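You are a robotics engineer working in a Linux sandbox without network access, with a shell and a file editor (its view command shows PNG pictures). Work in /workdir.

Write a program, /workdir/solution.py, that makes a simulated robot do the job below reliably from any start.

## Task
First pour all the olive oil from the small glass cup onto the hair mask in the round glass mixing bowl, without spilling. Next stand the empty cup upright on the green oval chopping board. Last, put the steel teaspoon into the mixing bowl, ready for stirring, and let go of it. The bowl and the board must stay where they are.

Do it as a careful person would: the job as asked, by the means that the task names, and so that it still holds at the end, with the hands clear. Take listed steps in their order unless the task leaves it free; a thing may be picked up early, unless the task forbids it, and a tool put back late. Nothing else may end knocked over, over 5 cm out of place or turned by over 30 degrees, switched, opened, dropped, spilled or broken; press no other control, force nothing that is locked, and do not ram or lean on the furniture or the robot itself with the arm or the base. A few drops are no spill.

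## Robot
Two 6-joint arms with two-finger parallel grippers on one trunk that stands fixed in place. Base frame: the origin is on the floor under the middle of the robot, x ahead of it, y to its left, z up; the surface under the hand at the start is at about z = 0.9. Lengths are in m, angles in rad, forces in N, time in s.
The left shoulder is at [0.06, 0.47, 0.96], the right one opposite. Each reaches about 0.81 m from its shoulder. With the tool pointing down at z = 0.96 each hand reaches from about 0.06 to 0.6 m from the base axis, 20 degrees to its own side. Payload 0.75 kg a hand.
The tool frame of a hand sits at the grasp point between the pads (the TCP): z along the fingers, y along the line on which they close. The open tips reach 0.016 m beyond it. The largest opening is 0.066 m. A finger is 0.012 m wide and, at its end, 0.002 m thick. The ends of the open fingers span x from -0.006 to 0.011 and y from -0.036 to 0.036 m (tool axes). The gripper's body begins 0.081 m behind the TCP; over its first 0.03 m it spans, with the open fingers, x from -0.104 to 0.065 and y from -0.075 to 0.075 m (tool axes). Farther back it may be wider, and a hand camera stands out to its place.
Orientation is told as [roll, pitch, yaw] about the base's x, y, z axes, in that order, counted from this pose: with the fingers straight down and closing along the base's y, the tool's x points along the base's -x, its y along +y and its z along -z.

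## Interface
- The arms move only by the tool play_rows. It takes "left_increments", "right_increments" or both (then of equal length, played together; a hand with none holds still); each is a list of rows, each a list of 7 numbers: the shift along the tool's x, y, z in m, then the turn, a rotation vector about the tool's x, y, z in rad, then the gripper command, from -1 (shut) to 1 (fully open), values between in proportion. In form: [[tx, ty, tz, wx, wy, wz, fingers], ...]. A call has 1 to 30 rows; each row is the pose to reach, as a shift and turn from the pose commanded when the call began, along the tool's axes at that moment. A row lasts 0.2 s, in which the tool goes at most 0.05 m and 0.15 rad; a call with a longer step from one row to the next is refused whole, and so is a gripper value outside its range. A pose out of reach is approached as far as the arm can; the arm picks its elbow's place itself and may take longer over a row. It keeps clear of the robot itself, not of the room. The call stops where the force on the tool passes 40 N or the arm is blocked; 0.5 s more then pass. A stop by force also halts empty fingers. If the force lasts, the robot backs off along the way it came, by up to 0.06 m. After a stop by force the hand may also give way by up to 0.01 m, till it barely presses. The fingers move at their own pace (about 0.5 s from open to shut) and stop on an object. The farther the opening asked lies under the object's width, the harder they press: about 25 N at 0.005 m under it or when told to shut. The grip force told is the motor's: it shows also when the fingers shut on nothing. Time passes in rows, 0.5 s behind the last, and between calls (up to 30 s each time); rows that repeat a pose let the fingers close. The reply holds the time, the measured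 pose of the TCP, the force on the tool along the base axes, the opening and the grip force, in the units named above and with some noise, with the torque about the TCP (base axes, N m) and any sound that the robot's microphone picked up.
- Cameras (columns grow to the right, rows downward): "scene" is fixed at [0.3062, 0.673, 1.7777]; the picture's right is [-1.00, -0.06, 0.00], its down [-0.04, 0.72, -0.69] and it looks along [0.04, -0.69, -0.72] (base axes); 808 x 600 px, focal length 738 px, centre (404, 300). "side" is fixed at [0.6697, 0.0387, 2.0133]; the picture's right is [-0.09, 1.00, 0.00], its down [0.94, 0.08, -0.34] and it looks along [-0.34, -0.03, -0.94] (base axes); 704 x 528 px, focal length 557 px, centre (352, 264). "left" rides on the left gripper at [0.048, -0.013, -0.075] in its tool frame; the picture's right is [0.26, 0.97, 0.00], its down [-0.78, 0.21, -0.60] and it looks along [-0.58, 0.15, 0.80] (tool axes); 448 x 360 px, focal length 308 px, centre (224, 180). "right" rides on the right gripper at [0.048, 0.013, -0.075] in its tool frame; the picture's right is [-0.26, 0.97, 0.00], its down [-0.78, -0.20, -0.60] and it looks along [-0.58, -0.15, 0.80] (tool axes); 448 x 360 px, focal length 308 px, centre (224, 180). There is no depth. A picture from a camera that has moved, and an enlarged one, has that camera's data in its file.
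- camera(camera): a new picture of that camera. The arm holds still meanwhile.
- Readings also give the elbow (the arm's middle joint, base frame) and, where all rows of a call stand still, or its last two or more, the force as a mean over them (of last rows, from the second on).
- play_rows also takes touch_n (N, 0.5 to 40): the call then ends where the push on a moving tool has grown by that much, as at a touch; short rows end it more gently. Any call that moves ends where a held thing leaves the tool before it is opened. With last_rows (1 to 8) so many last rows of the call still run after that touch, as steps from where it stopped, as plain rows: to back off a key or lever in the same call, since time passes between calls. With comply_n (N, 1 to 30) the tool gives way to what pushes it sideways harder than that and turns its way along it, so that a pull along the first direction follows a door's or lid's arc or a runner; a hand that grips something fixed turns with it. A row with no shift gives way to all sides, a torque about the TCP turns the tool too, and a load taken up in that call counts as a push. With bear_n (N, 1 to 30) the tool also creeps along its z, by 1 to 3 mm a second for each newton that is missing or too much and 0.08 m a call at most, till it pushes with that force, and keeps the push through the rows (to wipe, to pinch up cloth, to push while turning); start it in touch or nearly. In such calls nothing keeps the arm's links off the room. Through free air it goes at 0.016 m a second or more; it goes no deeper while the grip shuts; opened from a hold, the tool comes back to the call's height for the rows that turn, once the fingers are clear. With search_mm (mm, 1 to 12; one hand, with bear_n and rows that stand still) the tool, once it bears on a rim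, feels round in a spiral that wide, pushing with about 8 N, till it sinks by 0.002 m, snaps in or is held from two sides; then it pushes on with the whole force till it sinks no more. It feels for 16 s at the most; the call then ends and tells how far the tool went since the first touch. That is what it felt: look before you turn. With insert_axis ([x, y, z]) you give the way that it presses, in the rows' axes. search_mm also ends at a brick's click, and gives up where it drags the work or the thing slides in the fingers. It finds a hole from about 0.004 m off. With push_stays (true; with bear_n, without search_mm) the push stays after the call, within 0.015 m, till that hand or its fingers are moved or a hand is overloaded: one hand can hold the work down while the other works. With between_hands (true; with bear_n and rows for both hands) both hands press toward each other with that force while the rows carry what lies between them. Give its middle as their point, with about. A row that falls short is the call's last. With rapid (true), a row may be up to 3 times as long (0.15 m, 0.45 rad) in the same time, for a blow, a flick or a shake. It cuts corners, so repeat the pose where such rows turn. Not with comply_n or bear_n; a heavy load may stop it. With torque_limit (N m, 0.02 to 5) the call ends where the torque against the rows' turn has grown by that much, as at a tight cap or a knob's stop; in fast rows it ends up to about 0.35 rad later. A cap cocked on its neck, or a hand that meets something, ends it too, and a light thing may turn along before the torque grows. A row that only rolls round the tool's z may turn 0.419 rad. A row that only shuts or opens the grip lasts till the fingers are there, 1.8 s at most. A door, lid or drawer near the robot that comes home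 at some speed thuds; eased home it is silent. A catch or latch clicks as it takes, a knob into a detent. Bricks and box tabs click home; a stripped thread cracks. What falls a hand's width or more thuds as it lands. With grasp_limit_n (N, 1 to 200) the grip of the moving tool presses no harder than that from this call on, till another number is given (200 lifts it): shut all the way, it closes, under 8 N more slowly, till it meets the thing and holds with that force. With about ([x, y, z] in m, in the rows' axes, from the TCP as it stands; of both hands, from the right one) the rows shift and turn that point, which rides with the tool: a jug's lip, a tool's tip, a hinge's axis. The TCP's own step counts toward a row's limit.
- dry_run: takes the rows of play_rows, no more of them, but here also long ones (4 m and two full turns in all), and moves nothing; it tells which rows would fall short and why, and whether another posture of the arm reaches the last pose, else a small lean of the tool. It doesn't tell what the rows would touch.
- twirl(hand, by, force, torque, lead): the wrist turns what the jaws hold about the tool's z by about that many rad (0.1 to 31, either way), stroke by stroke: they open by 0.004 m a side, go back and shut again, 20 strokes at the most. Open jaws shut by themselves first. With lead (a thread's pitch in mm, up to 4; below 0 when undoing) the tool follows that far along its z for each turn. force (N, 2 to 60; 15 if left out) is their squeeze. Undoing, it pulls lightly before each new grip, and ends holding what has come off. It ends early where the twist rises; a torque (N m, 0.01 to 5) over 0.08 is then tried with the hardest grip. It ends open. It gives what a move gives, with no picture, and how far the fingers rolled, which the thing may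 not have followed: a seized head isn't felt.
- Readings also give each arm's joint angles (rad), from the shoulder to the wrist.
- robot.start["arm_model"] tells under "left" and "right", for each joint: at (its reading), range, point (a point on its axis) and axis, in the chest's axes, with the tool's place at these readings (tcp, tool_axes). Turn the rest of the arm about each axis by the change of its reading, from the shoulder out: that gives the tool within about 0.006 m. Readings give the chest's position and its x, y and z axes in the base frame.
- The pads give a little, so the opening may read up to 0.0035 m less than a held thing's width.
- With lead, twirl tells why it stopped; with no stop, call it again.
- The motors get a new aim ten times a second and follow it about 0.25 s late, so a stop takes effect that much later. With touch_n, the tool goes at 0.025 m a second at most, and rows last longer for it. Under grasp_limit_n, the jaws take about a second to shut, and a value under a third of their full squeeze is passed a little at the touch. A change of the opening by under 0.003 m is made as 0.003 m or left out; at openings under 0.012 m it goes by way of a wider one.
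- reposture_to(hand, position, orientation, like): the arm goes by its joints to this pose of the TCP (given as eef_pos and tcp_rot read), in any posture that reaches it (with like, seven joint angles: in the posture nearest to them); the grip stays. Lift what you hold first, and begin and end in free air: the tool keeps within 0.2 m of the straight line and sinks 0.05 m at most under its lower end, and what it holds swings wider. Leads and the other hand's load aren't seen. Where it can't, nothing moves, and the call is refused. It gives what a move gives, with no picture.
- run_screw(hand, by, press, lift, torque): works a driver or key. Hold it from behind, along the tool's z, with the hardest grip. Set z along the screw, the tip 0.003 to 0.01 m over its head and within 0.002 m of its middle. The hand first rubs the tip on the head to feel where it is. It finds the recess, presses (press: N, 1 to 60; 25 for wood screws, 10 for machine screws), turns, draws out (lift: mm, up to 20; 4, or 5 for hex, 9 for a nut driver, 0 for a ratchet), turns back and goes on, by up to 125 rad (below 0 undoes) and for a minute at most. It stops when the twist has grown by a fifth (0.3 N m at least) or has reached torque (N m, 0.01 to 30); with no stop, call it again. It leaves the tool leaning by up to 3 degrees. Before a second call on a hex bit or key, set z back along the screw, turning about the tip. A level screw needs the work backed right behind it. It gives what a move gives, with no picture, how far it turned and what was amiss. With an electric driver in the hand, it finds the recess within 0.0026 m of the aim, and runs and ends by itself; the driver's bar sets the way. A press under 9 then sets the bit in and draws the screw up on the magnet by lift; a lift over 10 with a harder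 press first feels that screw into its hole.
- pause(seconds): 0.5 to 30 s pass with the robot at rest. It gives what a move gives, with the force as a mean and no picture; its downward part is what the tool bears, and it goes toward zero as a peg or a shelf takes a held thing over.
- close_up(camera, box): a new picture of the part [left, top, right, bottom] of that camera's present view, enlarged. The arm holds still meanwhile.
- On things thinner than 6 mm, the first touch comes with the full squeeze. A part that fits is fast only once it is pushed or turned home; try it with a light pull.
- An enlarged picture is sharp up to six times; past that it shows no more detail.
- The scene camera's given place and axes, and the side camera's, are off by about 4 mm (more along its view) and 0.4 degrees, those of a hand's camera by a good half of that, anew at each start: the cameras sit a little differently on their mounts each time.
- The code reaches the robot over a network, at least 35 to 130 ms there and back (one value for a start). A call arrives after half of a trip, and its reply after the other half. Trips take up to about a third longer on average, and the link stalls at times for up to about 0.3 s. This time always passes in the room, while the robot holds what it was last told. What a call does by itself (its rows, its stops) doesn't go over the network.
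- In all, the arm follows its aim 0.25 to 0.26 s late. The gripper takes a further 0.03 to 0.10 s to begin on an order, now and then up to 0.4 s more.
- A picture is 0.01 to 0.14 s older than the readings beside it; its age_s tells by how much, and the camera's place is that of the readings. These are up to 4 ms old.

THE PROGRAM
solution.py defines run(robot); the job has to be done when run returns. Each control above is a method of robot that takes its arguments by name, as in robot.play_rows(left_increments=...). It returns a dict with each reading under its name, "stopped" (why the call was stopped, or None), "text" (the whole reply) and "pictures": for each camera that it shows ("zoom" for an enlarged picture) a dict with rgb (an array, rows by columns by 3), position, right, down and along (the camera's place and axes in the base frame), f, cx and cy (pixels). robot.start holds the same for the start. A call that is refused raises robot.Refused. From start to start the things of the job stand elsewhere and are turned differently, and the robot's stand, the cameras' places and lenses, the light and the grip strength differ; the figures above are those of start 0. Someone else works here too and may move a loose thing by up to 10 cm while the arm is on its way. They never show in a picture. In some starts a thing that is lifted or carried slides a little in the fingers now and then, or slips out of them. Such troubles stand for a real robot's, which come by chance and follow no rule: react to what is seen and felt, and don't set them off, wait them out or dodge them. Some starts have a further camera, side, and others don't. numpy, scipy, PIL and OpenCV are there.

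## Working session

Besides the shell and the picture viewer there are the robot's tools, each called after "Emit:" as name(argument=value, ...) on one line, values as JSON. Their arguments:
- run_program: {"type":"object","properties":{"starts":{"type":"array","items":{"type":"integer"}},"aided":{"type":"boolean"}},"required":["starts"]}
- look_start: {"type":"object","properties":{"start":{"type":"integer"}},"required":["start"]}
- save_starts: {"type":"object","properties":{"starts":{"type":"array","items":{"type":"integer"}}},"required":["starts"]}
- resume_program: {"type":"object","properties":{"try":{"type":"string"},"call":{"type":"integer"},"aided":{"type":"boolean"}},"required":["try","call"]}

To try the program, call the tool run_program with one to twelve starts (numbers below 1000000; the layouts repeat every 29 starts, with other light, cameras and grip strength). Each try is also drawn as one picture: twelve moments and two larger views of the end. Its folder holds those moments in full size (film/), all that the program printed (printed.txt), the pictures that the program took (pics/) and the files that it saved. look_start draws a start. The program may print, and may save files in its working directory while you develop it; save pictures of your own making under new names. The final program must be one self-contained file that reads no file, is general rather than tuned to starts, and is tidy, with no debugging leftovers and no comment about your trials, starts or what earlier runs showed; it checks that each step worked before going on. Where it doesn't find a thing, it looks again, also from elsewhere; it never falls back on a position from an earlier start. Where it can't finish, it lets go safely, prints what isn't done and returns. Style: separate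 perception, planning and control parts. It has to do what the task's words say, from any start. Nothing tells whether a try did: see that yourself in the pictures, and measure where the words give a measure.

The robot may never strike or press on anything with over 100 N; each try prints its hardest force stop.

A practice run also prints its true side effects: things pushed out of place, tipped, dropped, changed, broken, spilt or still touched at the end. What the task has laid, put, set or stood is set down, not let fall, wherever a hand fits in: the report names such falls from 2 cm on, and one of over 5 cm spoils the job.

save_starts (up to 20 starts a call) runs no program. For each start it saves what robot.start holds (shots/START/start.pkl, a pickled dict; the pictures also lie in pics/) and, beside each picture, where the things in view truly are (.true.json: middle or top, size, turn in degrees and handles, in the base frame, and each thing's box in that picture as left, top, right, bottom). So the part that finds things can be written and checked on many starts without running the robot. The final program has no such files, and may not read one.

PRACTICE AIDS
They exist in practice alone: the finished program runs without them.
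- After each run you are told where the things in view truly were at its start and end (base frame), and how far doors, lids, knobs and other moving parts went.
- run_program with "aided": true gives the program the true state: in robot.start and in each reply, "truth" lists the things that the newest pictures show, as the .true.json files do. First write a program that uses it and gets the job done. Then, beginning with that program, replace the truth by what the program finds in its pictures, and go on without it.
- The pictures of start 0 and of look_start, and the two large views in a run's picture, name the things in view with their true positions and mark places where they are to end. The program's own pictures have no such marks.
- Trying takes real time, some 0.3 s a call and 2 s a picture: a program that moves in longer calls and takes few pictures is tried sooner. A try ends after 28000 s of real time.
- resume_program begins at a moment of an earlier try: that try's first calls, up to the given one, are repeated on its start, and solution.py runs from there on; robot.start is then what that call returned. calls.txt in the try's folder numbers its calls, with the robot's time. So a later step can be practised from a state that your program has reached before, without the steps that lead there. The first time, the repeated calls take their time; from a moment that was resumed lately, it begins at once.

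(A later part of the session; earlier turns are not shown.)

```bash
cd /workdir; ls; wc -l src/*.py; cat src/a_geometry.py src/b_perception.py
```

```text
dev
pics
runs
shots
solution.py
src
start0
  102 src/a_geometry.py
  321 src/b_perception.py
  270 src/c_planning.py
  131 src/d_control.py
  311 src/e_task.py
 1135 total
"""Pour the oil from the cup into the bowl, stand the cup on the board, put the teaspoon into the bowl.

The fixed cameras tell roughly where things are. The arms' readings are too inexact to act on that,
so each hand then finds its target with its own camera and looks again from close by.
The left hand takes the cup by its rim; the right hand takes the spoon by its handle.
"""
from collections import namedtuple
from itertools import product

import cv2
import numpy as np
from scipy.spatial.transform import Rotation

# ======================================================================================
# Geometry. A pose is a 4 x 4 matrix; a thing's origin is the middle of its foot.
# ======================================================================================

UP = np.array([0.0, 0.0, 1.0])
DOWN_AXES = np.diag([-1.0, 1.0, -1.0])

TABLE_Z = 0.9
CUP_HEIGHT, CUP_RIM, CUP_FOOT, CUP_FLARE = 0.051, 0.0381, 0.026, 0.11
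BOWL_HEIGHT, BOWL_RIM, BOWL_FLOOR = 0.071, 0.0818, 0.005
MASK_LEVEL, MASK_RADIUS = 0.035, 0.0655
BOARD_HEIGHT, BOARD_AXES = 0.005, (0.1715, 0.124)
# The spoon's edge as it lies on the counter, from the handle's end to the tip.
SPOON_X = [-0.070, -0.067, -0.058, -0.040, -0.020, 0.0, 0.018, 0.024, 0.028, 0.035, 0.045, 0.055, 0.064, 0.070]
SPOON_Y = [0.0015, 0.004, 0.0045, 0.004, 0.0033, 0.0026, 0.0021, 0.003, 0.009, 0.0132, 0.0145, 0.013, 0.009, 0.002]
SPOON_Z = [0.0025, 0.002, 0.0012, 0.003, 0.0068, 0.0105, 0.013, 0.012, 0.011, 0.0105, 0.0105, 0.0105, 0.0105, 0.0105]


def unit(v):
    return np.asarray(v, float) / np.linalg.norm(v)


def heading(angle):
    return np.array([np.cos(angle), np.sin(angle), 0.0])


def bearing(v):
    return np.arctan2(v[1], v[0])


def turn(vector):
    return Rotation.from_rotvec(vector).as_matrix()


def turn_vector(R):
    return Rotation.from_matrix(R).as_rotvec()


def pose(R, position):
    T = np.eye(4)
    T[:3, :3], T[:3, 3] = R, position
    return T


def pinned(R, point, place):
    """The pose with the axes R that puts its own point at the place."""
    return pose(R, place - R @ point)


def shifted(T, shift):
    return pose(T[:3, :3], T[:3, 3] + shift)


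def inverse(T):
    return np.linalg.inv(T)


def apply(T, points):
    return np.asarray(points) @ T[:3, :3].T + T[:3, 3]


def blend(A, B, s):
    R = turn(s * turn_vector(B[:3, :3] @ A[:3, :3].T)) @ A[:3, :3]
    return pose(R, A[:3, 3] + s * (B[:3, 3] - A[:3, 3]))


def distance(A, B):
    return np.linalg.norm(A[:3, 3] - B[:3, 3])


def angle(A, B):
    return np.linalg.norm(turn_vector(A[:3, :3].T @ B[:3, :3]))


def upright(T, height=0.0, yaw=None):
    """The pose set level about its point at this height."""
    yaw = bearing(T[:3, 0]) if yaw is None else yaw
    return pinned(turn(yaw * UP), height * UP, apply(T, height * UP))


def on_counter(T):
    return pose(upright(T)[:3, :3], [*T[:2, 3], TABLE_Z])


def circle(radius, z, n):
    a = np.arange(n) * 2 * np.pi / n
    return np.column_stack([radius * np.cos(a), radius * np.sin(a), np.full(n, z)])


# ======================================================================================
# Perception: colours propose where a thing is, its outline confirms and measures it.
# ======================================================================================

WORK_LOW, WORK_HIGH = (0.15, -0.7), (0.85, 0.65)
# How far off a first guess may be, in x, y, z and about x, y, z.
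FIXED_SPREAD = (0.005, 0.005, 0.002, 0.005, 0.005, 0.05)
HAND_SPREAD = (0.01, 0.01, 0.01, 0.04, 0.04, 0.06)
CLOSE_SPREAD = (0.005, 0.005, 0.004, 0.02, 0.02, 0.04)
FLAT_SPREAD = (0.007, 0.007, 0.002, 0.03, 0.03, 0.05)
LEANING_SPREAD = (0.008, 0.008, 0.005, 0.08, 0.08, 0.12)
HELD_SPREADS = {"cup": [(0.003, 0.001, 0.002, 0.03, 0.1, 0.02), (0.008, 0.003, 0.005, 0.08, 0.25, 0.05)],
                "spoon": [(0.005, 0.001, 0.002, 0.03, 0.15, 0.03)]}


def ramp(x, low, high):
    return np.clip((x - low) / (high - low), 0, 1)


def blur(image, sigma):
    return cv2.GaussianBlur(image, (0, 0), sigma)


def disc(radius):
    n = 2 * int(radius) + 1
    return cv2.getStructuringElement(cv2.MORPH_ELLIPSE, (n, n))


class View:
    """One picture with its camera; colours are given relative to the counter's own."""

    def __init__(self, picture, white=None):
        self.origin = np.array(picture["position"], float)
        self.axes = Rotation.from_matrix(np.array([picture[k] for k in ("right", "down", "along")]).T).as_matrix()
        self.f, self.middle = picture["f"], np.array([picture["cx"] - 0.5, picture["cy"] - 0.5])
        self.rgb = np.asarray(picture["rgb"], np.float32)
        self.rgb = self.rgb / (self._counter_colour() if white is None else white)

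    def project(self, points):
        d = (np.asarray(points) - self.origin) @ self.axes
        return self.middle + self.f * d[..., :2] / np.maximum(d[..., 2:], 1e-3)

    def colours(self, points):
        uv = self.project(points).astype(np.float32)
        return cv2.remap(self.rgb, uv[..., 0], uv[..., 1], cv2.INTER_LINEAR)

    def plan(self, low, high, z, step):
        """The colours seen on a level grid, and the grid's points."""
        xs, ys = np.arange(low[0], high[0], step), np.arange(low[1], high[1], step)
        points = np.stack(np.broadcast_arrays(xs[:, None], ys[None, :], z), -1)
        return self.colours(points), points

    def facing(self, point, half, step):
        """The same picture as from a camera aimed at the point, with step metres a pixel there."""
        along = unit(point - self.origin)
        right = unit(np.cross(self.axes[:, 1], along))
        down = np.cross(along, right)
        n = int(half / step)
        span = np.arange(-n, n + 1) * step
        rgb = self.colours(point + span[None, :, None] * right + span[:, None, None] * down)
        return View({"position": self.origin, "right": right, "down": down, "along": along, "rgb": rgb,
                     "f": np.linalg.norm(point - self.origin) / step, "cx": n + 0.5, "cy": n + 0.5}, np.float32(1))

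    def _counter_colour(self):
        px = self.plan(WORK_LOW, WORK_HIGH, TABLE_Z, 0.004)[0].reshape(-1, 3)
        px = px[(px.min(1) > 0.68 * px.max(1)) & (px.min(1) > 50)]
        if len(px) < 50:
            return np.float32(max(np.percentile(self.rgb, 75), 50))
        return np.median(px[px.sum(1) >= np.percentile(px.sum(1), 30)], axis=0)


def hidden(rgb, size):
    """Where the picture ends or shows something large and dark, as the robot is."""
    dark = cv2.morphologyEx((rgb.max(-1) < 0.42).astype(np.uint8), cv2.MORPH_OPEN, disc(size))
    return cv2.dilate(dark | (rgb.max(-1) == 0).astype(np.uint8), disc(3)) > 0


def hues(rgb):
    green = np.maximum(rgb[..., 1], 1e-3)
    return rgb[..., 0] / green, rgb[..., 2] / green


def mask_colour(rgb):
    """The mask's pale yellow, or the glare on it."""
    red, blue = hues(rgb)
    yellow = ramp(blue, 0.9, 0.78) * ramp(red, 0.88, 0.95)
    return np.maximum(yellow, 0.65 * ramp(rgb[..., 1], 1.12, 1.25))


def oil_colour(rgb):
    red, blue = hues(rgb)
    deep = np.maximum(ramp(blue, 0.5, 0.4), 0.8 * ramp(rgb[..., 1], 0.9, 0.8))
    return ramp(blue, 0.85, 0.7) * ramp(red, 0.86, 0.93) * deep


def board_colour(rgb):
    red, blue = hues(rgb)
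    return ramp(red, 0.93, 0.87) * ramp(blue, 0.92, 0.82)


def steel_colour(rgb):
    """What stands out from bare counter as a thin, dark or glittering thing."""
    grey = np.clip(rgb.mean(-1) * 160, 0, 255).astype(np.uint8)
    ground = cv2.medianBlur(grey, 45).astype(np.float32) + 1
    rough = cv2.morphologyEx(grey, cv2.MORPH_GRADIENT, disc(1)) / ground
    bare = ramp(ground, 70, 100) * ramp(blur(np.abs(np.minimum(hues(rgb)[1], 2) - 1), 6), 0.22, 0.12)
    return np.maximum(ramp(np.abs(grey / ground - 1), 0.06, 0.25), ramp(rough, 0.12, 0.35)) * bare


def ring(radius, z, n, eye=None, half_width=0.0):
    """Edge points and tangents of a circle, or of both sides of a round bead as the eye sees it."""
    points, tangents = circle(radius, z, n), np.cross(UP, circle(1, 0, n))
    if eye is None:
        return points, tangents
    side = np.cross(tangents, points - eye)
    side *= half_width / np.linalg.norm(side, axis=1, keepdims=True)
    return np.vstack([points + side, points - side]), np.vstack([tangents, tangents])


def cup_outline(eye):
    return ring(CUP_RIM, CUP_HEIGHT - 0.0012, 48, eye, 0.0012)


def bowl_outline(eye):
    parts = ring(BOWL_RIM, BOWL_HEIGHT - 0.002, 48, eye, 0.002), ring(MASK_RADIUS, MASK_LEVEL, 64)
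    return tuple(np.vstack(part) for part in zip(*parts))


def spoon_outline(eye):
    side = np.column_stack([SPOON_X, SPOON_Y, SPOON_Z])
    loop = np.vstack([side, side[::-1] * [1, -1, 1], side[:1]])
    way = np.concatenate([[0], np.cumsum(np.linalg.norm(np.diff(loop, axis=0), axis=1))])

    def at(s):
        return np.column_stack([np.interp(s % way[-1], way, loop[:, k]) for k in range(3)])

    s = np.linspace(0, way[-1], 110, endpoint=False)
    return at(s), (at(s + 0.001) - at(s - 0.001)) / 0.002


def handle_outline(eye):
    points, tangents = spoon_outline(eye)
    return points[points[:, 0] < 0.005], tangents[points[:, 0] < 0.005]


def oval(a, b):
    return lambda x, y: np.hypot(x / a, y / b) < 1


def spoon_shape(x, y):
    return (np.abs(x) < SPOON_X[-1]) & (np.abs(y) < np.interp(x, SPOON_X, SPOON_Y) + 0.001)


# A thing shows as a patch of a colour and shape at a level over the counter, searched for on a grid,
# and as an outline, fitted with step metres a pixel. A sighting counts if it has the least merit.
Patch = namedtuple("Patch", "colour shape radius level border yaws grid")
Kind = namedtuple("Kind", "name patch outline step least", defaults=(None, None, 0.06))
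CUP = Kind("cup", Patch(oil_colour, oval(0.028, 0.028), 0.04, 0.014, (0.006, 0.02), 1, 0.003), cup_outline, 0.0007)
BOWL = Kind("bowl", Patch(mask_colour, oval(0.064, 0.064), 0.085, MASK_LEVEL, (0.006, 0.02), 1, 0.004),
            bowl_outline, 0.0012)
SPOON = Kind("spoon", Patch(steel_colour, spoon_shape, 0.072, 0.007, (0.005, 0.018), 72, 0.0015),
             spoon_outline, 0.0007, 0.105)
BOARD = Kind("board", Patch(board_colour, oval(*BOARD_AXES), 0.172, BOARD_HEIGHT, (0.005, 0.04), 24, 0.005))
JUG = Kind("jug", Patch(mask_colour, oval(0.052, 0.052), 0.065, 0.068, (0.008, 0.02), 1, 0.004))
EMPTY_CUP = CUP._replace(patch=None, least=0.085)
HANDLE = SPOON._replace(patch=None, outline=handle_outline)


def candidates(view, patch, near=None, reach=0.15, count=3):
    """The places on the counter whose colours are most like the patch, as (likeness, pose)."""
    low, high = (WORK_LOW, WORK_HIGH) if near is None else (near[:2, 3] - reach, near[:2, 3] + reach)
    margin = patch.radius + patch.border[1]
    rgb, points = view.plan(np.subtract(low, margin), np.add(high, margin), TABLE_Z + patch.level, patch.grid)
    colour = np.where(hidden(rgb, 0.012 / patch.grid), 0.3, patch.colour(rgb)).astype(np.float32)
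    n = int(margin / patch.grid)
    x, y = np.mgrid[-n:n + 1, -n:n + 1] * patch.grid
    yaws, scores = np.arange(patch.yaws) * 2 * np.pi / patch.yaws, []
    for a in yaws:
        body = patch.shape(np.cos(a) * x + np.sin(a) * y, np.cos(a) * y - np.sin(a) * x)
        away = cv2.distanceTransform((~body).astype(np.uint8), cv2.DIST_L2, 5) * patch.grid
        around = (away > patch.border[0]) & (away < patch.border[1])
        stencil = (body / body.sum() - around / around.sum()).astype(np.float32)
        scores.append(cv2.matchTemplate(colour, stencil, cv2.TM_CCORR))
    score, yaw, points = np.max(scores, 0), yaws[np.argmax(scores, 0)], points[n:-n, n:-n]
    found = []
    for _ in range(count):
        i = np.unravel_index(score.argmax(), score.shape)
        found.append((float(score[i]), pose(turn(yaw[i] * UP), [*points[i][:2], TABLE_Z])))
        score[np.linalg.norm(points - points[i], axis=-1) < patch.radius] = -1
    return found


def edge_maps(rgb, unseen, directions=8):
    """For each direction, how sharply the picture changes along it."""
    smooth = blur(np.sqrt(rgb), 0.8)
    gx, gy = cv2.Sobel(smooth, -1, 1, 0) / 8, cv2.Sobel(smooth, -1, 0, 1) / 8
    maps = []
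    for a in np.arange(directions) * np.pi / directions:
        c, s = np.float32(np.cos(a)), np.float32(np.sin(a))
        edge = np.maximum(np.abs(c * gx + s * gy) - 0.7 * np.abs(c * gy - s * gx), 0).max(-1)
        maps.append(np.where(unseen, 0, edge / (edge + 0.012)).astype(np.float32))
    return maps


Fit = namedtuple("Fit", "pose score seen")


def fit_outline(view, kind, guess, spread, pivot=None):
    """The pose near the guess in which the thing's outline lies best on the picture's edges.

    The spread counts along and about the pivot's axes; by default these are the base's, at the outline's middle."""
    points, tangents = kind.outline(apply(inverse(guess), view.origin))
    points, tangents = apply(guess, points), tangents @ guess[:3, :3].T
    spread, middle = np.asarray(spread, float), points.mean(0)
    pivot = pose(np.eye(3), middle) if pivot is None else pivot
    arms = apply(inverse(pivot), points)
    half = 1.25 * np.linalg.norm(points - middle, axis=1).max() + 3 * spread[:3].max()
    patch = view.facing(middle, half, kind.step)
    unseen = hidden(patch.rgb, 7)
    maps = edge_maps(patch.rgb, unseen)
    size, start = len(unseen), patch.project(points)
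    normals = (patch.project(points + 1e-4 * tangents) - start) @ [[0, 1], [-1, 0]]
    normals /= np.linalg.norm(normals, axis=1, keepdims=True)
    rows = np.float32(size * (np.round(np.arctan2(normals[:, 1], normals[:, 0]) / np.pi * len(maps)) % len(maps)))

    def pixels(changes):
        moved = apply(pivot, changes[:, None, :3] + arms @ turn(changes[:, 3:]).transpose(0, 2, 1))
        return np.clip(patch.project(moved), 0, size - 1).astype(np.float32)

    def match(changes, stack):
        uv = pixels(changes)
        return cv2.remap(stack, uv[..., 0], uv[..., 1] + rows, cv2.INTER_LINEAR).mean(1)

    def merit(changes, stack):
        return match(changes, stack) - 0.0015 * ((changes / spread) ** 2).sum(1)

    jacobian = ((pixels(np.eye(6) * 1e-3) - start) * normals).sum(-1) / 1e-3
    random = np.random.default_rng(0)
    x = random.normal(size=(8000, 6)) * spread
    for sigma, keep in ((3.0, 80), (1.5, 40), (0.7, 15)):
        toll = 0.06 / (sigma + 0.3)
        stack = np.vstack([np.where(unseen, 0, blur(m, sigma) - blur(m, sigma + 4) - toll) for m in maps])
        shape = np.linalg.inv(jacobian @ jacobian.T / len(points) / sigma ** 2 + np.diag(2 / spread ** 2))
        x = x[np.argsort(-merit(x, stack))[:keep]]
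        for scale in (1.0, 1.0, 0.7, 0.7, 0.5, 0.4, 0.3, 0.2):
            tries = x[:, None] + scale * random.normal(size=(keep, 24, 6)) @ np.linalg.cholesky(shape).T
            tries[:, 0] = x
            x = tries[np.arange(keep), merit(tries.reshape(-1, 6), stack).reshape(keep, -1).argmax(1)]
    best = x[merit(x, stack).argmax()]
    u, v = np.round(pixels(best[None])[0]).astype(int).T
    seen = 1 - unseen[v, u].mean()
    score = (match(best[None], stack)[0] + toll * seen) / max(seen, 0.25)
    return Fit(pivot @ pose(turn(best[3:]), best[:3]) @ inverse(pivot) @ guess, float(score), seen)


def confirm(view, kind, guess, spread, pivot=None):
    """The thing's pose if the picture shows it close to the guess, else None."""
    fit = fit_outline(view, kind, guess, spread, pivot)
    return fit.pose if fit.score > 0.125 and fit.seen > 0.15 else None


Sighting = namedtuple("Sighting", "merit pose")


def find(view, kind, spread, near=None):
    """The best supported sighting of the thing, or None. Clear glass is found only near a given place."""
    if kind.patch:
        guesses = [(likeness, place) for likeness, place in candidates(view, kind.patch, near) if likeness > 0.25]
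    else:
        guesses = [(0.5, shifted(near, [x, y, 0])) for x, y in product(np.linspace(-0.07, 0.07, 5), repeat=2)]
        spread = (0.015, 0.015, *spread[2:])
    sightings = []
    for likeness, place in guesses:
        fit = fit_outline(view, kind, place, spread) if kind.outline else Fit(place, 1, 1)
        merit = likeness * fit.score * min(fit.seen / 0.7, 1)
        if fit.score > 0.12 and merit > kind.least:
            sightings.append(Sighting(merit, fit.pose))
    return max(sightings, key=lambda s: s.merit, default=None)


def shows_handle(view, guesses):
    """Whether the spoon's handle shows close to one of these poses of the spoon."""
    fits = (fit_outline(view, HANDLE, guess, LEANING_SPREAD) for guess in guesses)
    return any(fit.score > 0.22 and fit.seen > 0.6 for fit in fits)


def steps_across(view, frame, xs, ys, zs):
    """How the brightness changes along lines in the frame's y direction, one line for each x and z."""
    points = np.stack(np.broadcast_arrays(xs[:, None], ys[None, :], zs[:, None]), -1)
    return np.gradient(np.sqrt(view.colours(apply(frame, points))).mean(-1), axis=1)


def fingers_middle(view, tool, width):
    """Where, on the tool's y axis, the picture shows the middle between the dark fingers."""
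    ys, zs = np.arange(-0.007, 0.007, 0.0001), np.linspace(-0.01, 0.008, 12)
    edges = [-side * steps_across(view, tool, np.full(12, -0.005), ys + side * width / 2, zs).mean(0) for side in (-1, 1)]
    return np.mean([ys[edge.argmax()] for edge in edges])


def handle_middle(view, spoon, x):
    """The middle of the handle at this x of the spoon. Its glints tell it from its smooth shadow."""
    xs, ys = np.linspace(x - 0.016, x + 0.02, 30), np.arange(-0.01, 0.01, 0.0002)
    glints = (steps_across(view, spoon, xs, ys, np.interp(xs, SPOON_X, SPOON_Z)) ** 2).mean(0)
    glints = np.convolve(glints, np.ones(33), "same")
    return apply(spoon, [x, ys[glints > 0.9 * glints.max()].mean(), np.interp(x, SPOON_X, SPOON_Z)])


def find_jug(views, others):
    """The tall blender jug, which holds the same yellow as the other things given, or None."""
    found = [Sighting(*c) for view in views for c in candidates(view, JUG.patch, count=4)]
    found = [s for s in found if s.merit > 0.35 and all(distance(s.pose, other) > 0.13 for other in others)]
    return max(found, key=lambda s: s.merit).pose if found else None


def oil_share(view, cup):
    """How much of the cup's floor shows the colour of oil."""
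    rgb = view.colours(apply(cup, np.array([circle(r, 0.006, 24) for r in (0.005, 0.01, 0.015, 0.02)])))
    shown = rgb.max(-1) > 0
    return float(oil_colour(rgb)[shown].sum() / max(shown.sum(), 1))
```

```bash
cd /workdir; cat src/c_planning.py src/d_control.py
```

```text
# ======================================================================================
# Planning: poses and paths that the arm reaches and that keep clear of things.
# A hold is the pose of the held thing in the tool frame.
# ======================================================================================

class Trouble(Exception):
    """A step did not go as planned."""


class Missing(Trouble):
    """Trying the step again would not help."""


class Kinematics:
    """Closed form model of an arm. Its joints: waist, upper arm and forearm elevation, roll, bend, twist."""

    def __init__(self, model, chest):
        points = np.array(model["point"]) + chest
        self.shoulder = points[1]
        self.upper = np.linalg.norm(points[3] - points[1])
        self.fore = np.linalg.norm(points[5] - points[3])
        self.hand = np.linalg.norm(np.array(model["tcp"]) + chest - points[5])

    def wrist(self, poses):
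        return poses[..., :3, 3] - self.hand * poses[..., :3, 2] - self.shoulder

    def slack(self, poses):
        return self.upper + self.fore - np.linalg.norm(self.wrist(poses), axis=-1)

    def joints(self, poses):
        x, y, z = np.moveaxis(self.wrist(poses), -1, 0)
        out, span = np.hypot(x, y), np.sqrt(x * x + y * y + z * z)
        cosine = (self.upper ** 2 + span ** 2 - self.fore ** 2) / (2 * self.upper * span)
        upper = np.arctan2(z, out) + np.arccos(np.clip(cosine, -1, 1))
        fore = np.arctan2(z - self.upper * np.sin(upper), out - self.upper * np.cos(upper))
        waist = np.arctan2(y, x)
        forearm = Rotation.from_euler("ZY", np.column_stack([waist.ravel(), -fore.ravel()])).as_matrix()
        R = np.swapaxes(forearm.reshape(*waist.shape, 3, 3), -1, -2) @ poses[..., :3, :3]
        roll, twist = np.arctan2(R[..., 1, 2], -R[..., 2, 2]), np.arctan2(R[..., 0, 1], -R[..., 0, 0])
        return np.stack([waist, upper, fore, roll, np.arccos(np.clip(R[..., 0, 2], -1, 1)), twist], -1)

    def tool(self, joints):
        waist, upper, fore, roll, bend, twist = joints
        forearm = Rotation.from_euler("ZY", [waist, -fore]).as_matrix()
        R = forearm @ Rotation.from_euler("XYZ", [roll, bend + np.pi / 2, twist]).as_matrix()
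        elbow = self.shoulder + self.upper * (np.cos(upper) * heading(waist) + np.sin(upper) * UP)
        return pose(R, elbow + self.fore * forearm[:, 0] + self.hand * R[:, 2])

    def room(self, paths):
        """How far each pose of the paths is from the arm's limits: 1 and more is easy, under 0 is beyond them."""
        q, slack = self.joints(paths), self.slack(paths)
        jump = np.abs(np.diff(q, axis=-2, prepend=q[..., :1, :])).max(-1)
        return np.min([(slack - 0.004) / 0.035, (q[..., 1] - 0.17) / 0.1, (3.03 - np.abs(q[..., 3])) / 0.3,
                       (q[..., 4] - 0.15) / 0.35, (2.18 - q[..., 4]) / 0.15, (3.04 - np.abs(q[..., 5])) / 0.04,
                       (2.0 - jump) / 0.5], axis=0)


def block(xs, ys, zs):
    return np.array(list(product(xs, ys, zs)), float)


HAND = np.vstack([block([0], [-0.02, 0.02], [0.016]),
                  block([-0.012, 0.012], [-0.034, 0.034], [-0.02]),
                  block([-0.02, 0.02], [-0.046, 0.046], [-0.05]),
                  block([-0.04, 0, 0.035], np.linspace(-0.075, 0.075, 7), [-0.081, -0.13]),
                  block([-0.104, -0.07], [-0.025, 0.025], [-0.081, -0.13]),
                  block([0.035, 0.065], [-0.035, 0, 0.035], [-0.066, -0.09, -0.115]),
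                  circle(0.04, -0.17, 8), circle(0.04, -0.23, 8)])
BODIES = {"cup": np.vstack([circle(CUP_FOOT, 0, 12), circle(CUP_RIM, CUP_HEIGHT, 12)]),
          "spoon": np.column_stack([SPOON_X, np.zeros(len(SPOON_X)), SPOON_Z])}
# Things to keep clear of, as upright tubes: inner radius, outer radius, height.
TUBES = {"bowl": [(0.072, 0.085, BOWL_HEIGHT), (-1, 0.085, MASK_LEVEL)],
         "cup": [(-1, 0.04, CUP_HEIGHT + BOARD_HEIGHT)],
         "jug": [(-1, 0.11, 0.225)]}

# The height of a thing's point to look at, and the camera's distance from it.
LOOKS = {"bowl": (0.06, 0.28), "cup": (0.04, 0.22), "spoon": (0, 0.26), "board": (0, 0.34)}

Hold = namedtuple("Hold", "name pose")
# The tool's pose in the spoon's frame, the x at which it grips, and whether the fingers stand square to the handle.
Pinch = namedtuple("Pinch", "pose x square")

RIM_PINCH_DEPTH, RIM_PINCH_RADIUS = 0.004, 0.035
CUP_LIP = np.array([0, -CUP_RIM, CUP_HEIGHT])
POUR_TILTS = np.radians(np.arange(0, 116, 5))
POUR_GAP = 0.025
CARRY_GAP, CARRY_SLOPE = 0.03, 1.0
SPOON_GRIPS = (-0.012, -0.025, 0.0)
FINGERTIPS = np.array([0, 0, 0.016])
SPOON_TIP = np.array([0.062, 0, 0.004])
SPOON_SLOPE, SPOON_LEAN = np.radians([46, 40])


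def body(hold):
    """Points all over the hand and what it holds, in the tool frame."""
    return np.vstack([HAND, apply(hold.pose, BODIES[hold.name])]) if hold else HAND


def hand_axes(azimuth, pitch):
    """Fingers pointing down, then pitched towards the azimuth; they close across it."""
    return turn(azimuth * UP) @ turn([0, -pitch, 0]) @ DOWN_AXES


def rim_pinch(pitch):
    """The tool's pose, in the cup's frame, when it pinches the wall on the cup's +y side."""
    return pose(turn([-CUP_FLARE, 0, 0]) @ hand_axes(0, pitch), [0, RIM_PINCH_RADIUS, CUP_HEIGHT - RIM_PINCH_DEPTH])


class Planner:
    """Chooses the motions of one arm among the things whose places are known."""

    def __init__(self, kinematics, places):
        self.kin, self.places = kinematics, places

    def azimuth(self, place):
        return bearing(place[:3, 3] - self.kin.shoulder)

    def clearance(self, paths, points, ignore):
        world = points @ np.swapaxes(paths[..., :3, :3], -1, -2) + paths[..., None, :3, 3]
        gaps = [] if "counter" in ignore else [world[..., 2] - TABLE_Z]
        for name, tubes in TUBES.items():
            if name in self.places and name not in ignore:
                r = np.linalg.norm(world[..., :2] - self.places[name][:2, 3], axis=-1)
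                for inner, outer, height in tubes:
                    aside, above = np.maximum(r - outer, inner - r), world[..., 2] - TABLE_Z - height
                    outside = np.hypot(np.maximum(aside, 0), np.maximum(above, 0))
                    gaps.append(outside + np.minimum(np.maximum(aside, above), 0))
        return np.min(gaps, axis=0).min(-1) if gaps else np.ones(paths.shape[:-2])

    def cheapest(self, what, options, margin=0.04, hold=None, ignore=()):
        """Of options (cost, path, result), the result whose path is cheap, easy for the arm and clear of things."""
        costs, paths, results = zip(*options)
        paths, ignore = np.array(paths), (*ignore, hold and hold.name)
        room = np.array([self.kin.room(paths), self.clearance(paths, body(hold), ignore) / margin]).min(-1)
        costs = costs + 4 * (np.maximum(1 - room, 0) ** 2).sum(0) + np.where(room.min(0) < 0, np.inf, 0)
        if np.isinf(costs.min()):
            raise Trouble(f"no free way to {what}")
        return results[costs.argmin()]

    def above(self, start, height):
        """The pose this much higher, drawn towards the shoulder where the arm would be too short for it."""
        poses = [shifted(start, height * UP - draw * heading(self.azimuth(start))) for draw in np.linspace(0, 0.08, 9)]
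        return next((T for T in poses if self.kin.slack(T) > 0.02), poses[-1])

    def transit(self, start, goal, hold=None):
        """A path by the joints, arched upwards as far as needed."""
        a, b = self.kin.joints(np.array([start, goal]))
        options = []
        for arch in (0, 0.1, 0.2, 0.35, 0.5):
            lift = np.array([0, arch, arch, 0, 0, 0])
            path = [self.kin.tool(a + s * (b - a) + np.sin(np.pi * s) * lift) for s in np.linspace(0, 1, 25)[1:-1]]
            options.append((arch, path[2:-2], path + [goal]))
        return self.cheapest("move the hand", options, 0.05, hold)

    def look(self, place, name, hold):
        """A tool pose whose camera has the named thing at the place in view, clear of the fingers."""
        height, reach = LOOKS[name]
        options = []
        for yaw, pitch, far in product((0, -0.4, 0.4), (0.1, 0.3, 0.45, 0.6, 0.8), (1, 0.85)):
            sight = np.array([0.048, 0, -0.075]) + far * reach * np.array([-0.39, 0, 0.92])
            T = pinned(hand_axes(self.azimuth(place) + yaw, pitch), sight, place[:3, 3] + height * UP)
            options.append((abs(yaw) + abs(pitch - 0.3) + 3 * (1 - far), [T], T))
        return self.cheapest("look from above", options, 0.06, hold)

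    def cup_pinch(self, cup, bowl):
        """The pinch, in the cup's frame, and the direction to come from, such that the bowl stays in reach."""
        options = []
        for yaw, pitch in product(np.linspace(-0.9, 0.9, 13), np.radians([32, 38, 44])):
            azimuth, pinch = self.azimuth(cup) + yaw, rim_pinch(pitch)
            grasp = pose(turn(azimuth * UP), cup[:3, 3]) @ pinch
            pouring = pour_pose(bowl, Hold("cup", inverse(pinch)), self.azimuth(bowl) - 0.4, POUR_TILTS[0], 0.02)
            path = [grasp, shifted(grasp, 0.06 * UP), shifted(grasp, -0.1 * grasp[:3, 2])]
            strain = max(0, 0.7 - self.kin.room(np.array([pouring]))[0])
            options.append((0.5 * abs(yaw) + pitch + 2 * strain, path, (pinch, azimuth)))
        return self.cheapest("reach the cup", options, 0.025, ignore=("cup", "counter"))

    def pour(self, bowl, hold):
        """The tool's poses from the first to the last tilt of the cup over the bowl."""
        options = []
        for yaw, short in product(np.linspace(-1.2, 0.6, 13), np.linspace(0, 0.04, 5)):
            path = [pour_pose(bowl, hold, self.azimuth(bowl) + yaw, tilt, short) for tilt in POUR_TILTS]
            options.append((0.3 * abs(yaw + 0.3) + 1000 * short ** 2, path, path))
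        return self.cheapest("pour", options, 0.03, hold, ignore=("bowl",))

    def hug(self, path, hold):
        """The path at the least heights that keep the hand and its load clear; its ends stay as they are."""
        path = np.array(path)
        ends = path[[0, -1], 2, 3]
        heights = ends.min() + np.linspace(0, 0.15, 31)
        raised = np.repeat(path[:, None], len(heights), 1)
        raised[..., 2, 3] = heights
        needed = heights[(self.clearance(raised, body(hold), (hold.name, "jug")) > CARRY_GAP).argmax(1)]
        needed[[0, -1]] = ends
        apart = np.linalg.norm(path[:, None, :2, 3] - path[None, :, :2, 3], axis=-1)
        path[1:-1, 2, 3] = (needed - CARRY_SLOPE * apart).max(1)[1:-1]
        return path

    def carry(self, start, goal, hold):
        """A path on which the held thing stays low, yet goes over everything in between."""
        options = []
        swing = bearing(goal[:3, 1]) - bearing(start[:3, 1])
        for yaw, draw in product(swing + 2 * np.pi * np.array([0, 1, -1]), (0, 0.04, 0.08)):
            lean = turn_vector(start[:3, :3].T @ turn(-yaw * UP) @ goal[:3, :3])
            path = []
            for s in np.linspace(0, 1, 31):
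                T = pose(turn(s * yaw * UP) @ start[:3, :3] @ turn(s * s * lean), blend(start, goal, s)[:3, 3])
                path.append(shifted(T, -draw * 2 * np.sqrt(s * (1 - s)) * heading(self.azimuth(T))))
            path = self.hug(path, hold)
            options.append((0.3 * abs(yaw) + 4 * draw, path[2:-2], list(path[1:])))
        return self.cheapest(f"carry the {hold.name}", options, 0.02, hold, ignore=("counter",))

    def set_down(self, spot, hold):
        """The tool's pose with the held cup upright on the spot."""
        options = []
        for yaw in np.linspace(-1.2, 1.2, 17):
            T = pose(turn((self.azimuth(spot) + yaw) * UP), spot[:3, 3]) @ inverse(hold.pose)
            path = [shifted(T, -0.02 * UP), shifted(T, 0.09 * UP)]
            options.append((0.3 * abs(yaw + 0.4), path, T))
        return self.cheapest("set the cup down", options, 0.03, hold, ignore=("counter",))

    def spoon_pinch(self, spoon, start=None):
        """How to pinch the handle, with the camera on the head's side and the wrist not unwinding from the start."""
        options = []
        for x, yaw, pitch, roll in product(SPOON_GRIPS, np.linspace(-0.2, 0.2, 11), (0, -0.15, -0.3, -0.45),
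                                           (0, 0.3, -0.3, 0.5, -0.5)):
            T = pinned(turn([roll, 0, 0]) @ hand_axes(np.pi + yaw, pitch), FINGERTIPS, np.array([x, 0, 0]))
            grasp = spoon @ T
            path = [shifted(grasp, -0.1 * grasp[:3, 2]) if start is None else start, grasp]
            cost = 8 * abs(yaw) + abs(pitch + 0.15) + 30 * abs(x - SPOON_GRIPS[0]) + (3 + abs(roll) if roll else 0)
            options.append((cost, path, Pinch(T, x, not roll)))
        return self.cheapest("reach the spoon", options, 0.015, ignore=("counter",))

    def draw_clear(self, start):
        """A pose to which the hand can slide a thing that lies too close to the bowl."""
        options = []
        for way in np.linspace(-2.2, 0.2, 9):
            path = [shifted(start, s * heading(way) + 0.003 * UP) for s in (0.02, 0.04, 0.06)]
            options.append((20 * (max(0.33 - path[-1][0, 3], 0) - distance(path[-1], self.places["bowl"])), path, path[-1]))
        return self.cheapest("draw the spoon clear of the bowl", options, 0.015, ignore=("counter",))

    def spoon_azimuth(self, bowl, hold):
        """The direction in which the spoon's handle is to lean on the bowl's rim."""
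        options = []
        for yaw in np.linspace(-1.2, 1.2, 17):
            T = spoon_rest(bowl, self.azimuth(bowl) + yaw) @ inverse(hold.pose)
            path = [T, over_bowl(T, self.azimuth(bowl) + yaw, 0.04), over_bowl(T, self.azimuth(bowl) + yaw, 0.1)]
            options.append((0.3 * abs(yaw), path, self.azimuth(bowl) + yaw))
        return self.cheapest("put the spoon in", options, 0.03, hold, ignore=("counter", "bowl"))


def pour_pose(bowl, hold, azimuth, tilt, short):
    """The tool's pose with the cup tilted sideways, its lip over the bowl's middle or this much short of it."""
    R = turn(azimuth * UP) @ turn([tilt, 0, 0])
    lip = apply(bowl, BOWL_HEIGHT * UP) + turn(azimuth * UP) @ [-short, -0.008, 0]
    T = pinned(R, CUP_LIP, lip) @ inverse(hold.pose)
    gap = apply(T, body(hold))[:, 2].min() - lip[2]
    return shifted(T, (np.interp(tilt, [0.4, 0.8], [CARRY_GAP + 0.005, POUR_GAP]) - gap) * UP)


def over_bowl(rest, azimuth, height):
    """A pose on the spoon's way down into the bowl, which leads away from the rim."""
    return shifted(rest, height * (UP - 0.3 * heading(azimuth)))


def spoon_rest(bowl, azimuth, slope=SPOON_SLOPE):
    """The spoon's pose with its tip on the bowl's floor and its handle just over the rim."""
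    R = turn((azimuth + np.pi) * UP) @ turn([0, slope, 0])
    return bowl @ pinned(R, SPOON_TIP, (BOWL_FLOOR + 0.005) * UP)


# ======================================================================================
# Control: one arm. Its soft joints trail the aim, so moves carry the present lag along.
# ======================================================================================

FULL_OPENING = 0.066
OPENINGS = {"cup": 0.036, "spoon": 0.032}
GRIP_WIDTHS = {"cup": (0.001, 0.014), "spoon": (0.0035, 0.012)}
PROBE_STEP = 0.0035
TOUCH_FORCE, REST_FORCE = 10, 4
ROW_TIME = 0.2


class Arm:
    def __init__(self, robot, side, places):
        self.robot, self.side, self.reply = robot, side, robot.start
        self.plan = Planner(Kinematics(robot.start["arm_model"][side], robot.start["chest position"]), places)
        self.home = pose(DOWN_AXES, self.plan.kin.shoulder + [0.24, 0, 0.2])
        self.aim, self.opening = self.tool, FULL_OPENING
        self.hold = self.pickup = None

    @property
    def tool(self):
        R = Rotation.from_euler("xyz", self.reply[f"{self.side}_tcp_rot"]).as_matrix() @ DOWN_AXES
        return pose(R, self.reply[f"{self.side}_eef_pos"])

    @property
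    def width(self):
        return self.reply[f"{self.side}_grip_width"]

    @property
    def push(self):
        return self.reply[f"{self.side}_contact_force"][2]

    def view(self):
        return View(self.robot.camera(camera=self.side)["pictures"][self.side])

    def play(self, aims):
        """Goes through the aims, one a row, and notices when it is stopped or loses its load."""
        for first in range(0, len(aims), 30):
            batch, grip = aims[first:first + 30], 2 * self.opening / FULL_OPENING - 1
            steps = [inverse(self.aim) @ T for T in batch]
            rows = [[*D[:3, 3].tolist(), *turn_vector(D[:3, :3]).tolist(), grip] for D in steps]
            try:
                self.reply = self.robot.play_rows(**{f"{self.side}_increments": rows})
            except self.robot.Refused as refusal:
                raise Trouble(f"a move was refused: {refusal}") from refusal
            halted = self.reply["stopped"] or "out of reach" in self.reply["text"]
            self.aim = self.tool if halted else batch[-1]
            if self.hold and "left the tool" in (self.reply["stopped"] or ""):
                name, self.hold = self.hold.name, None
                self.plan.places[name] = pose(np.eye(3), [*self.tool[:2, 3], TABLE_Z])
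                raise Trouble(f"the {name} slipped out of the fingers")
            if halted:
                raise Trouble(self.reply["stopped"] or "a pose was out of reach")

    def follow(self, path, speed=0.1, rate=0.5, keep_lag=True):
        """Follows the poses, starting and ending gently."""
        lag, twist = self.aim[:3, 3] - self.tool[:3, 3], self.aim[:3, :3] @ self.tool[:3, :3].T
        if keep_lag and np.linalg.norm(lag) < 0.04:
            path = [pose(twist @ T[:3, :3], T[:3, 3] + lag) for T in path]
        path = [self.aim, *path]
        times = np.cumsum([0] + [max(distance(A, B) / speed, angle(A, B) / rate, 1e-6) for A, B in zip(path, path[1:])])
        s = np.linspace(0, 1, int(times[-1] * 1.5 / ROW_TIME) + 2)[1:]
        marks = np.interp(s * s * (3 - 2 * s) * times[-1], times, np.arange(len(path)))
        legs = np.minimum(marks.astype(int), len(path) - 2)
        self.play([blend(path[i], path[i + 1], mark - i) for i, mark in zip(legs, marks)])

    def reach(self, goal, speed=0.08, tolerance=0.002, tries=4):
        """Goes straight to the goal and corrects until the readings agree with it."""
        for _ in range(tries):
            if distance(self.tool, goal) < tolerance and angle(self.tool, goal) < 0.025:
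                break
            self.follow([goal], speed)

    def rise(self, height):
        self.reach(self.plan.above(self.tool, height), 0.06, 0.008, 2)

    def travel(self, goal):
        self.follow(self.plan.transit(self.tool, goal, self.hold), 0.1 if self.hold else 0.2, 0.7, keep_lag=False)

    def carry(self, goal):
        self.follow(self.plan.carry(self.tool, goal, self.hold))

    def sidestep(self, aside):
        """Moves this far along the line on which the fingers close, until the readings agree."""
        way, start = self.tool[:3, 1], self.tool[:3, 3]
        for _ in range(4):
            rest = aside - (self.tool[:3, 3] - start) @ way
            if abs(rest) < 0.0008:
                break
            self.play([shifted(self.aim, rest * way)])

    def touch_down(self, free, depth):
        """Sinks by free, then in small steps until the hand stays behind and is pushed back; then eases off."""
        self.follow([shifted(self.tool, -free * UP)], 0.04)
        for _ in range(int(depth / PROBE_STEP)):
            before = self.tool[2, 3]
            self.play([shifted(self.aim, -PROBE_STEP * share * UP) for share in (0.5, 1)])
            if before - self.tool[2, 3] < 0.2 * PROBE_STEP and self.push > TOUCH_FORCE:
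                break
        else:
            raise Trouble("no support was felt under the hand")
        for _ in range(5):
            if self.push > REST_FORCE:
                self.play([shifted(self.aim, 0.005 * UP)])

    def set_fingers(self, opening):
        self.opening = opening
        self.play([self.aim] * 5)

    def grasp(self, hold):
        self.set_fingers(0)
        least, most = GRIP_WIDTHS[hold.name]
        if not least < self.width < most:
            raise Trouble(f"the fingers did not close on the {hold.name} as they should")
        self.hold, self.pickup = hold, self.tool

    def release(self, opening):
        if self.hold:
            self.plan.places[self.hold.name] = self.tool @ self.hold.pose
        self.hold = None
        self.set_fingers(opening)

    def set_back(self):
        """Sets the held thing down where it was taken, and lifts the hand off it."""
        self.carry(shifted(self.pickup, 0.04 * UP))
        self.touch_down(0.016, 0.1)
        self.release(OPENINGS[self.hold.name])
        self.rise(0.07)
```

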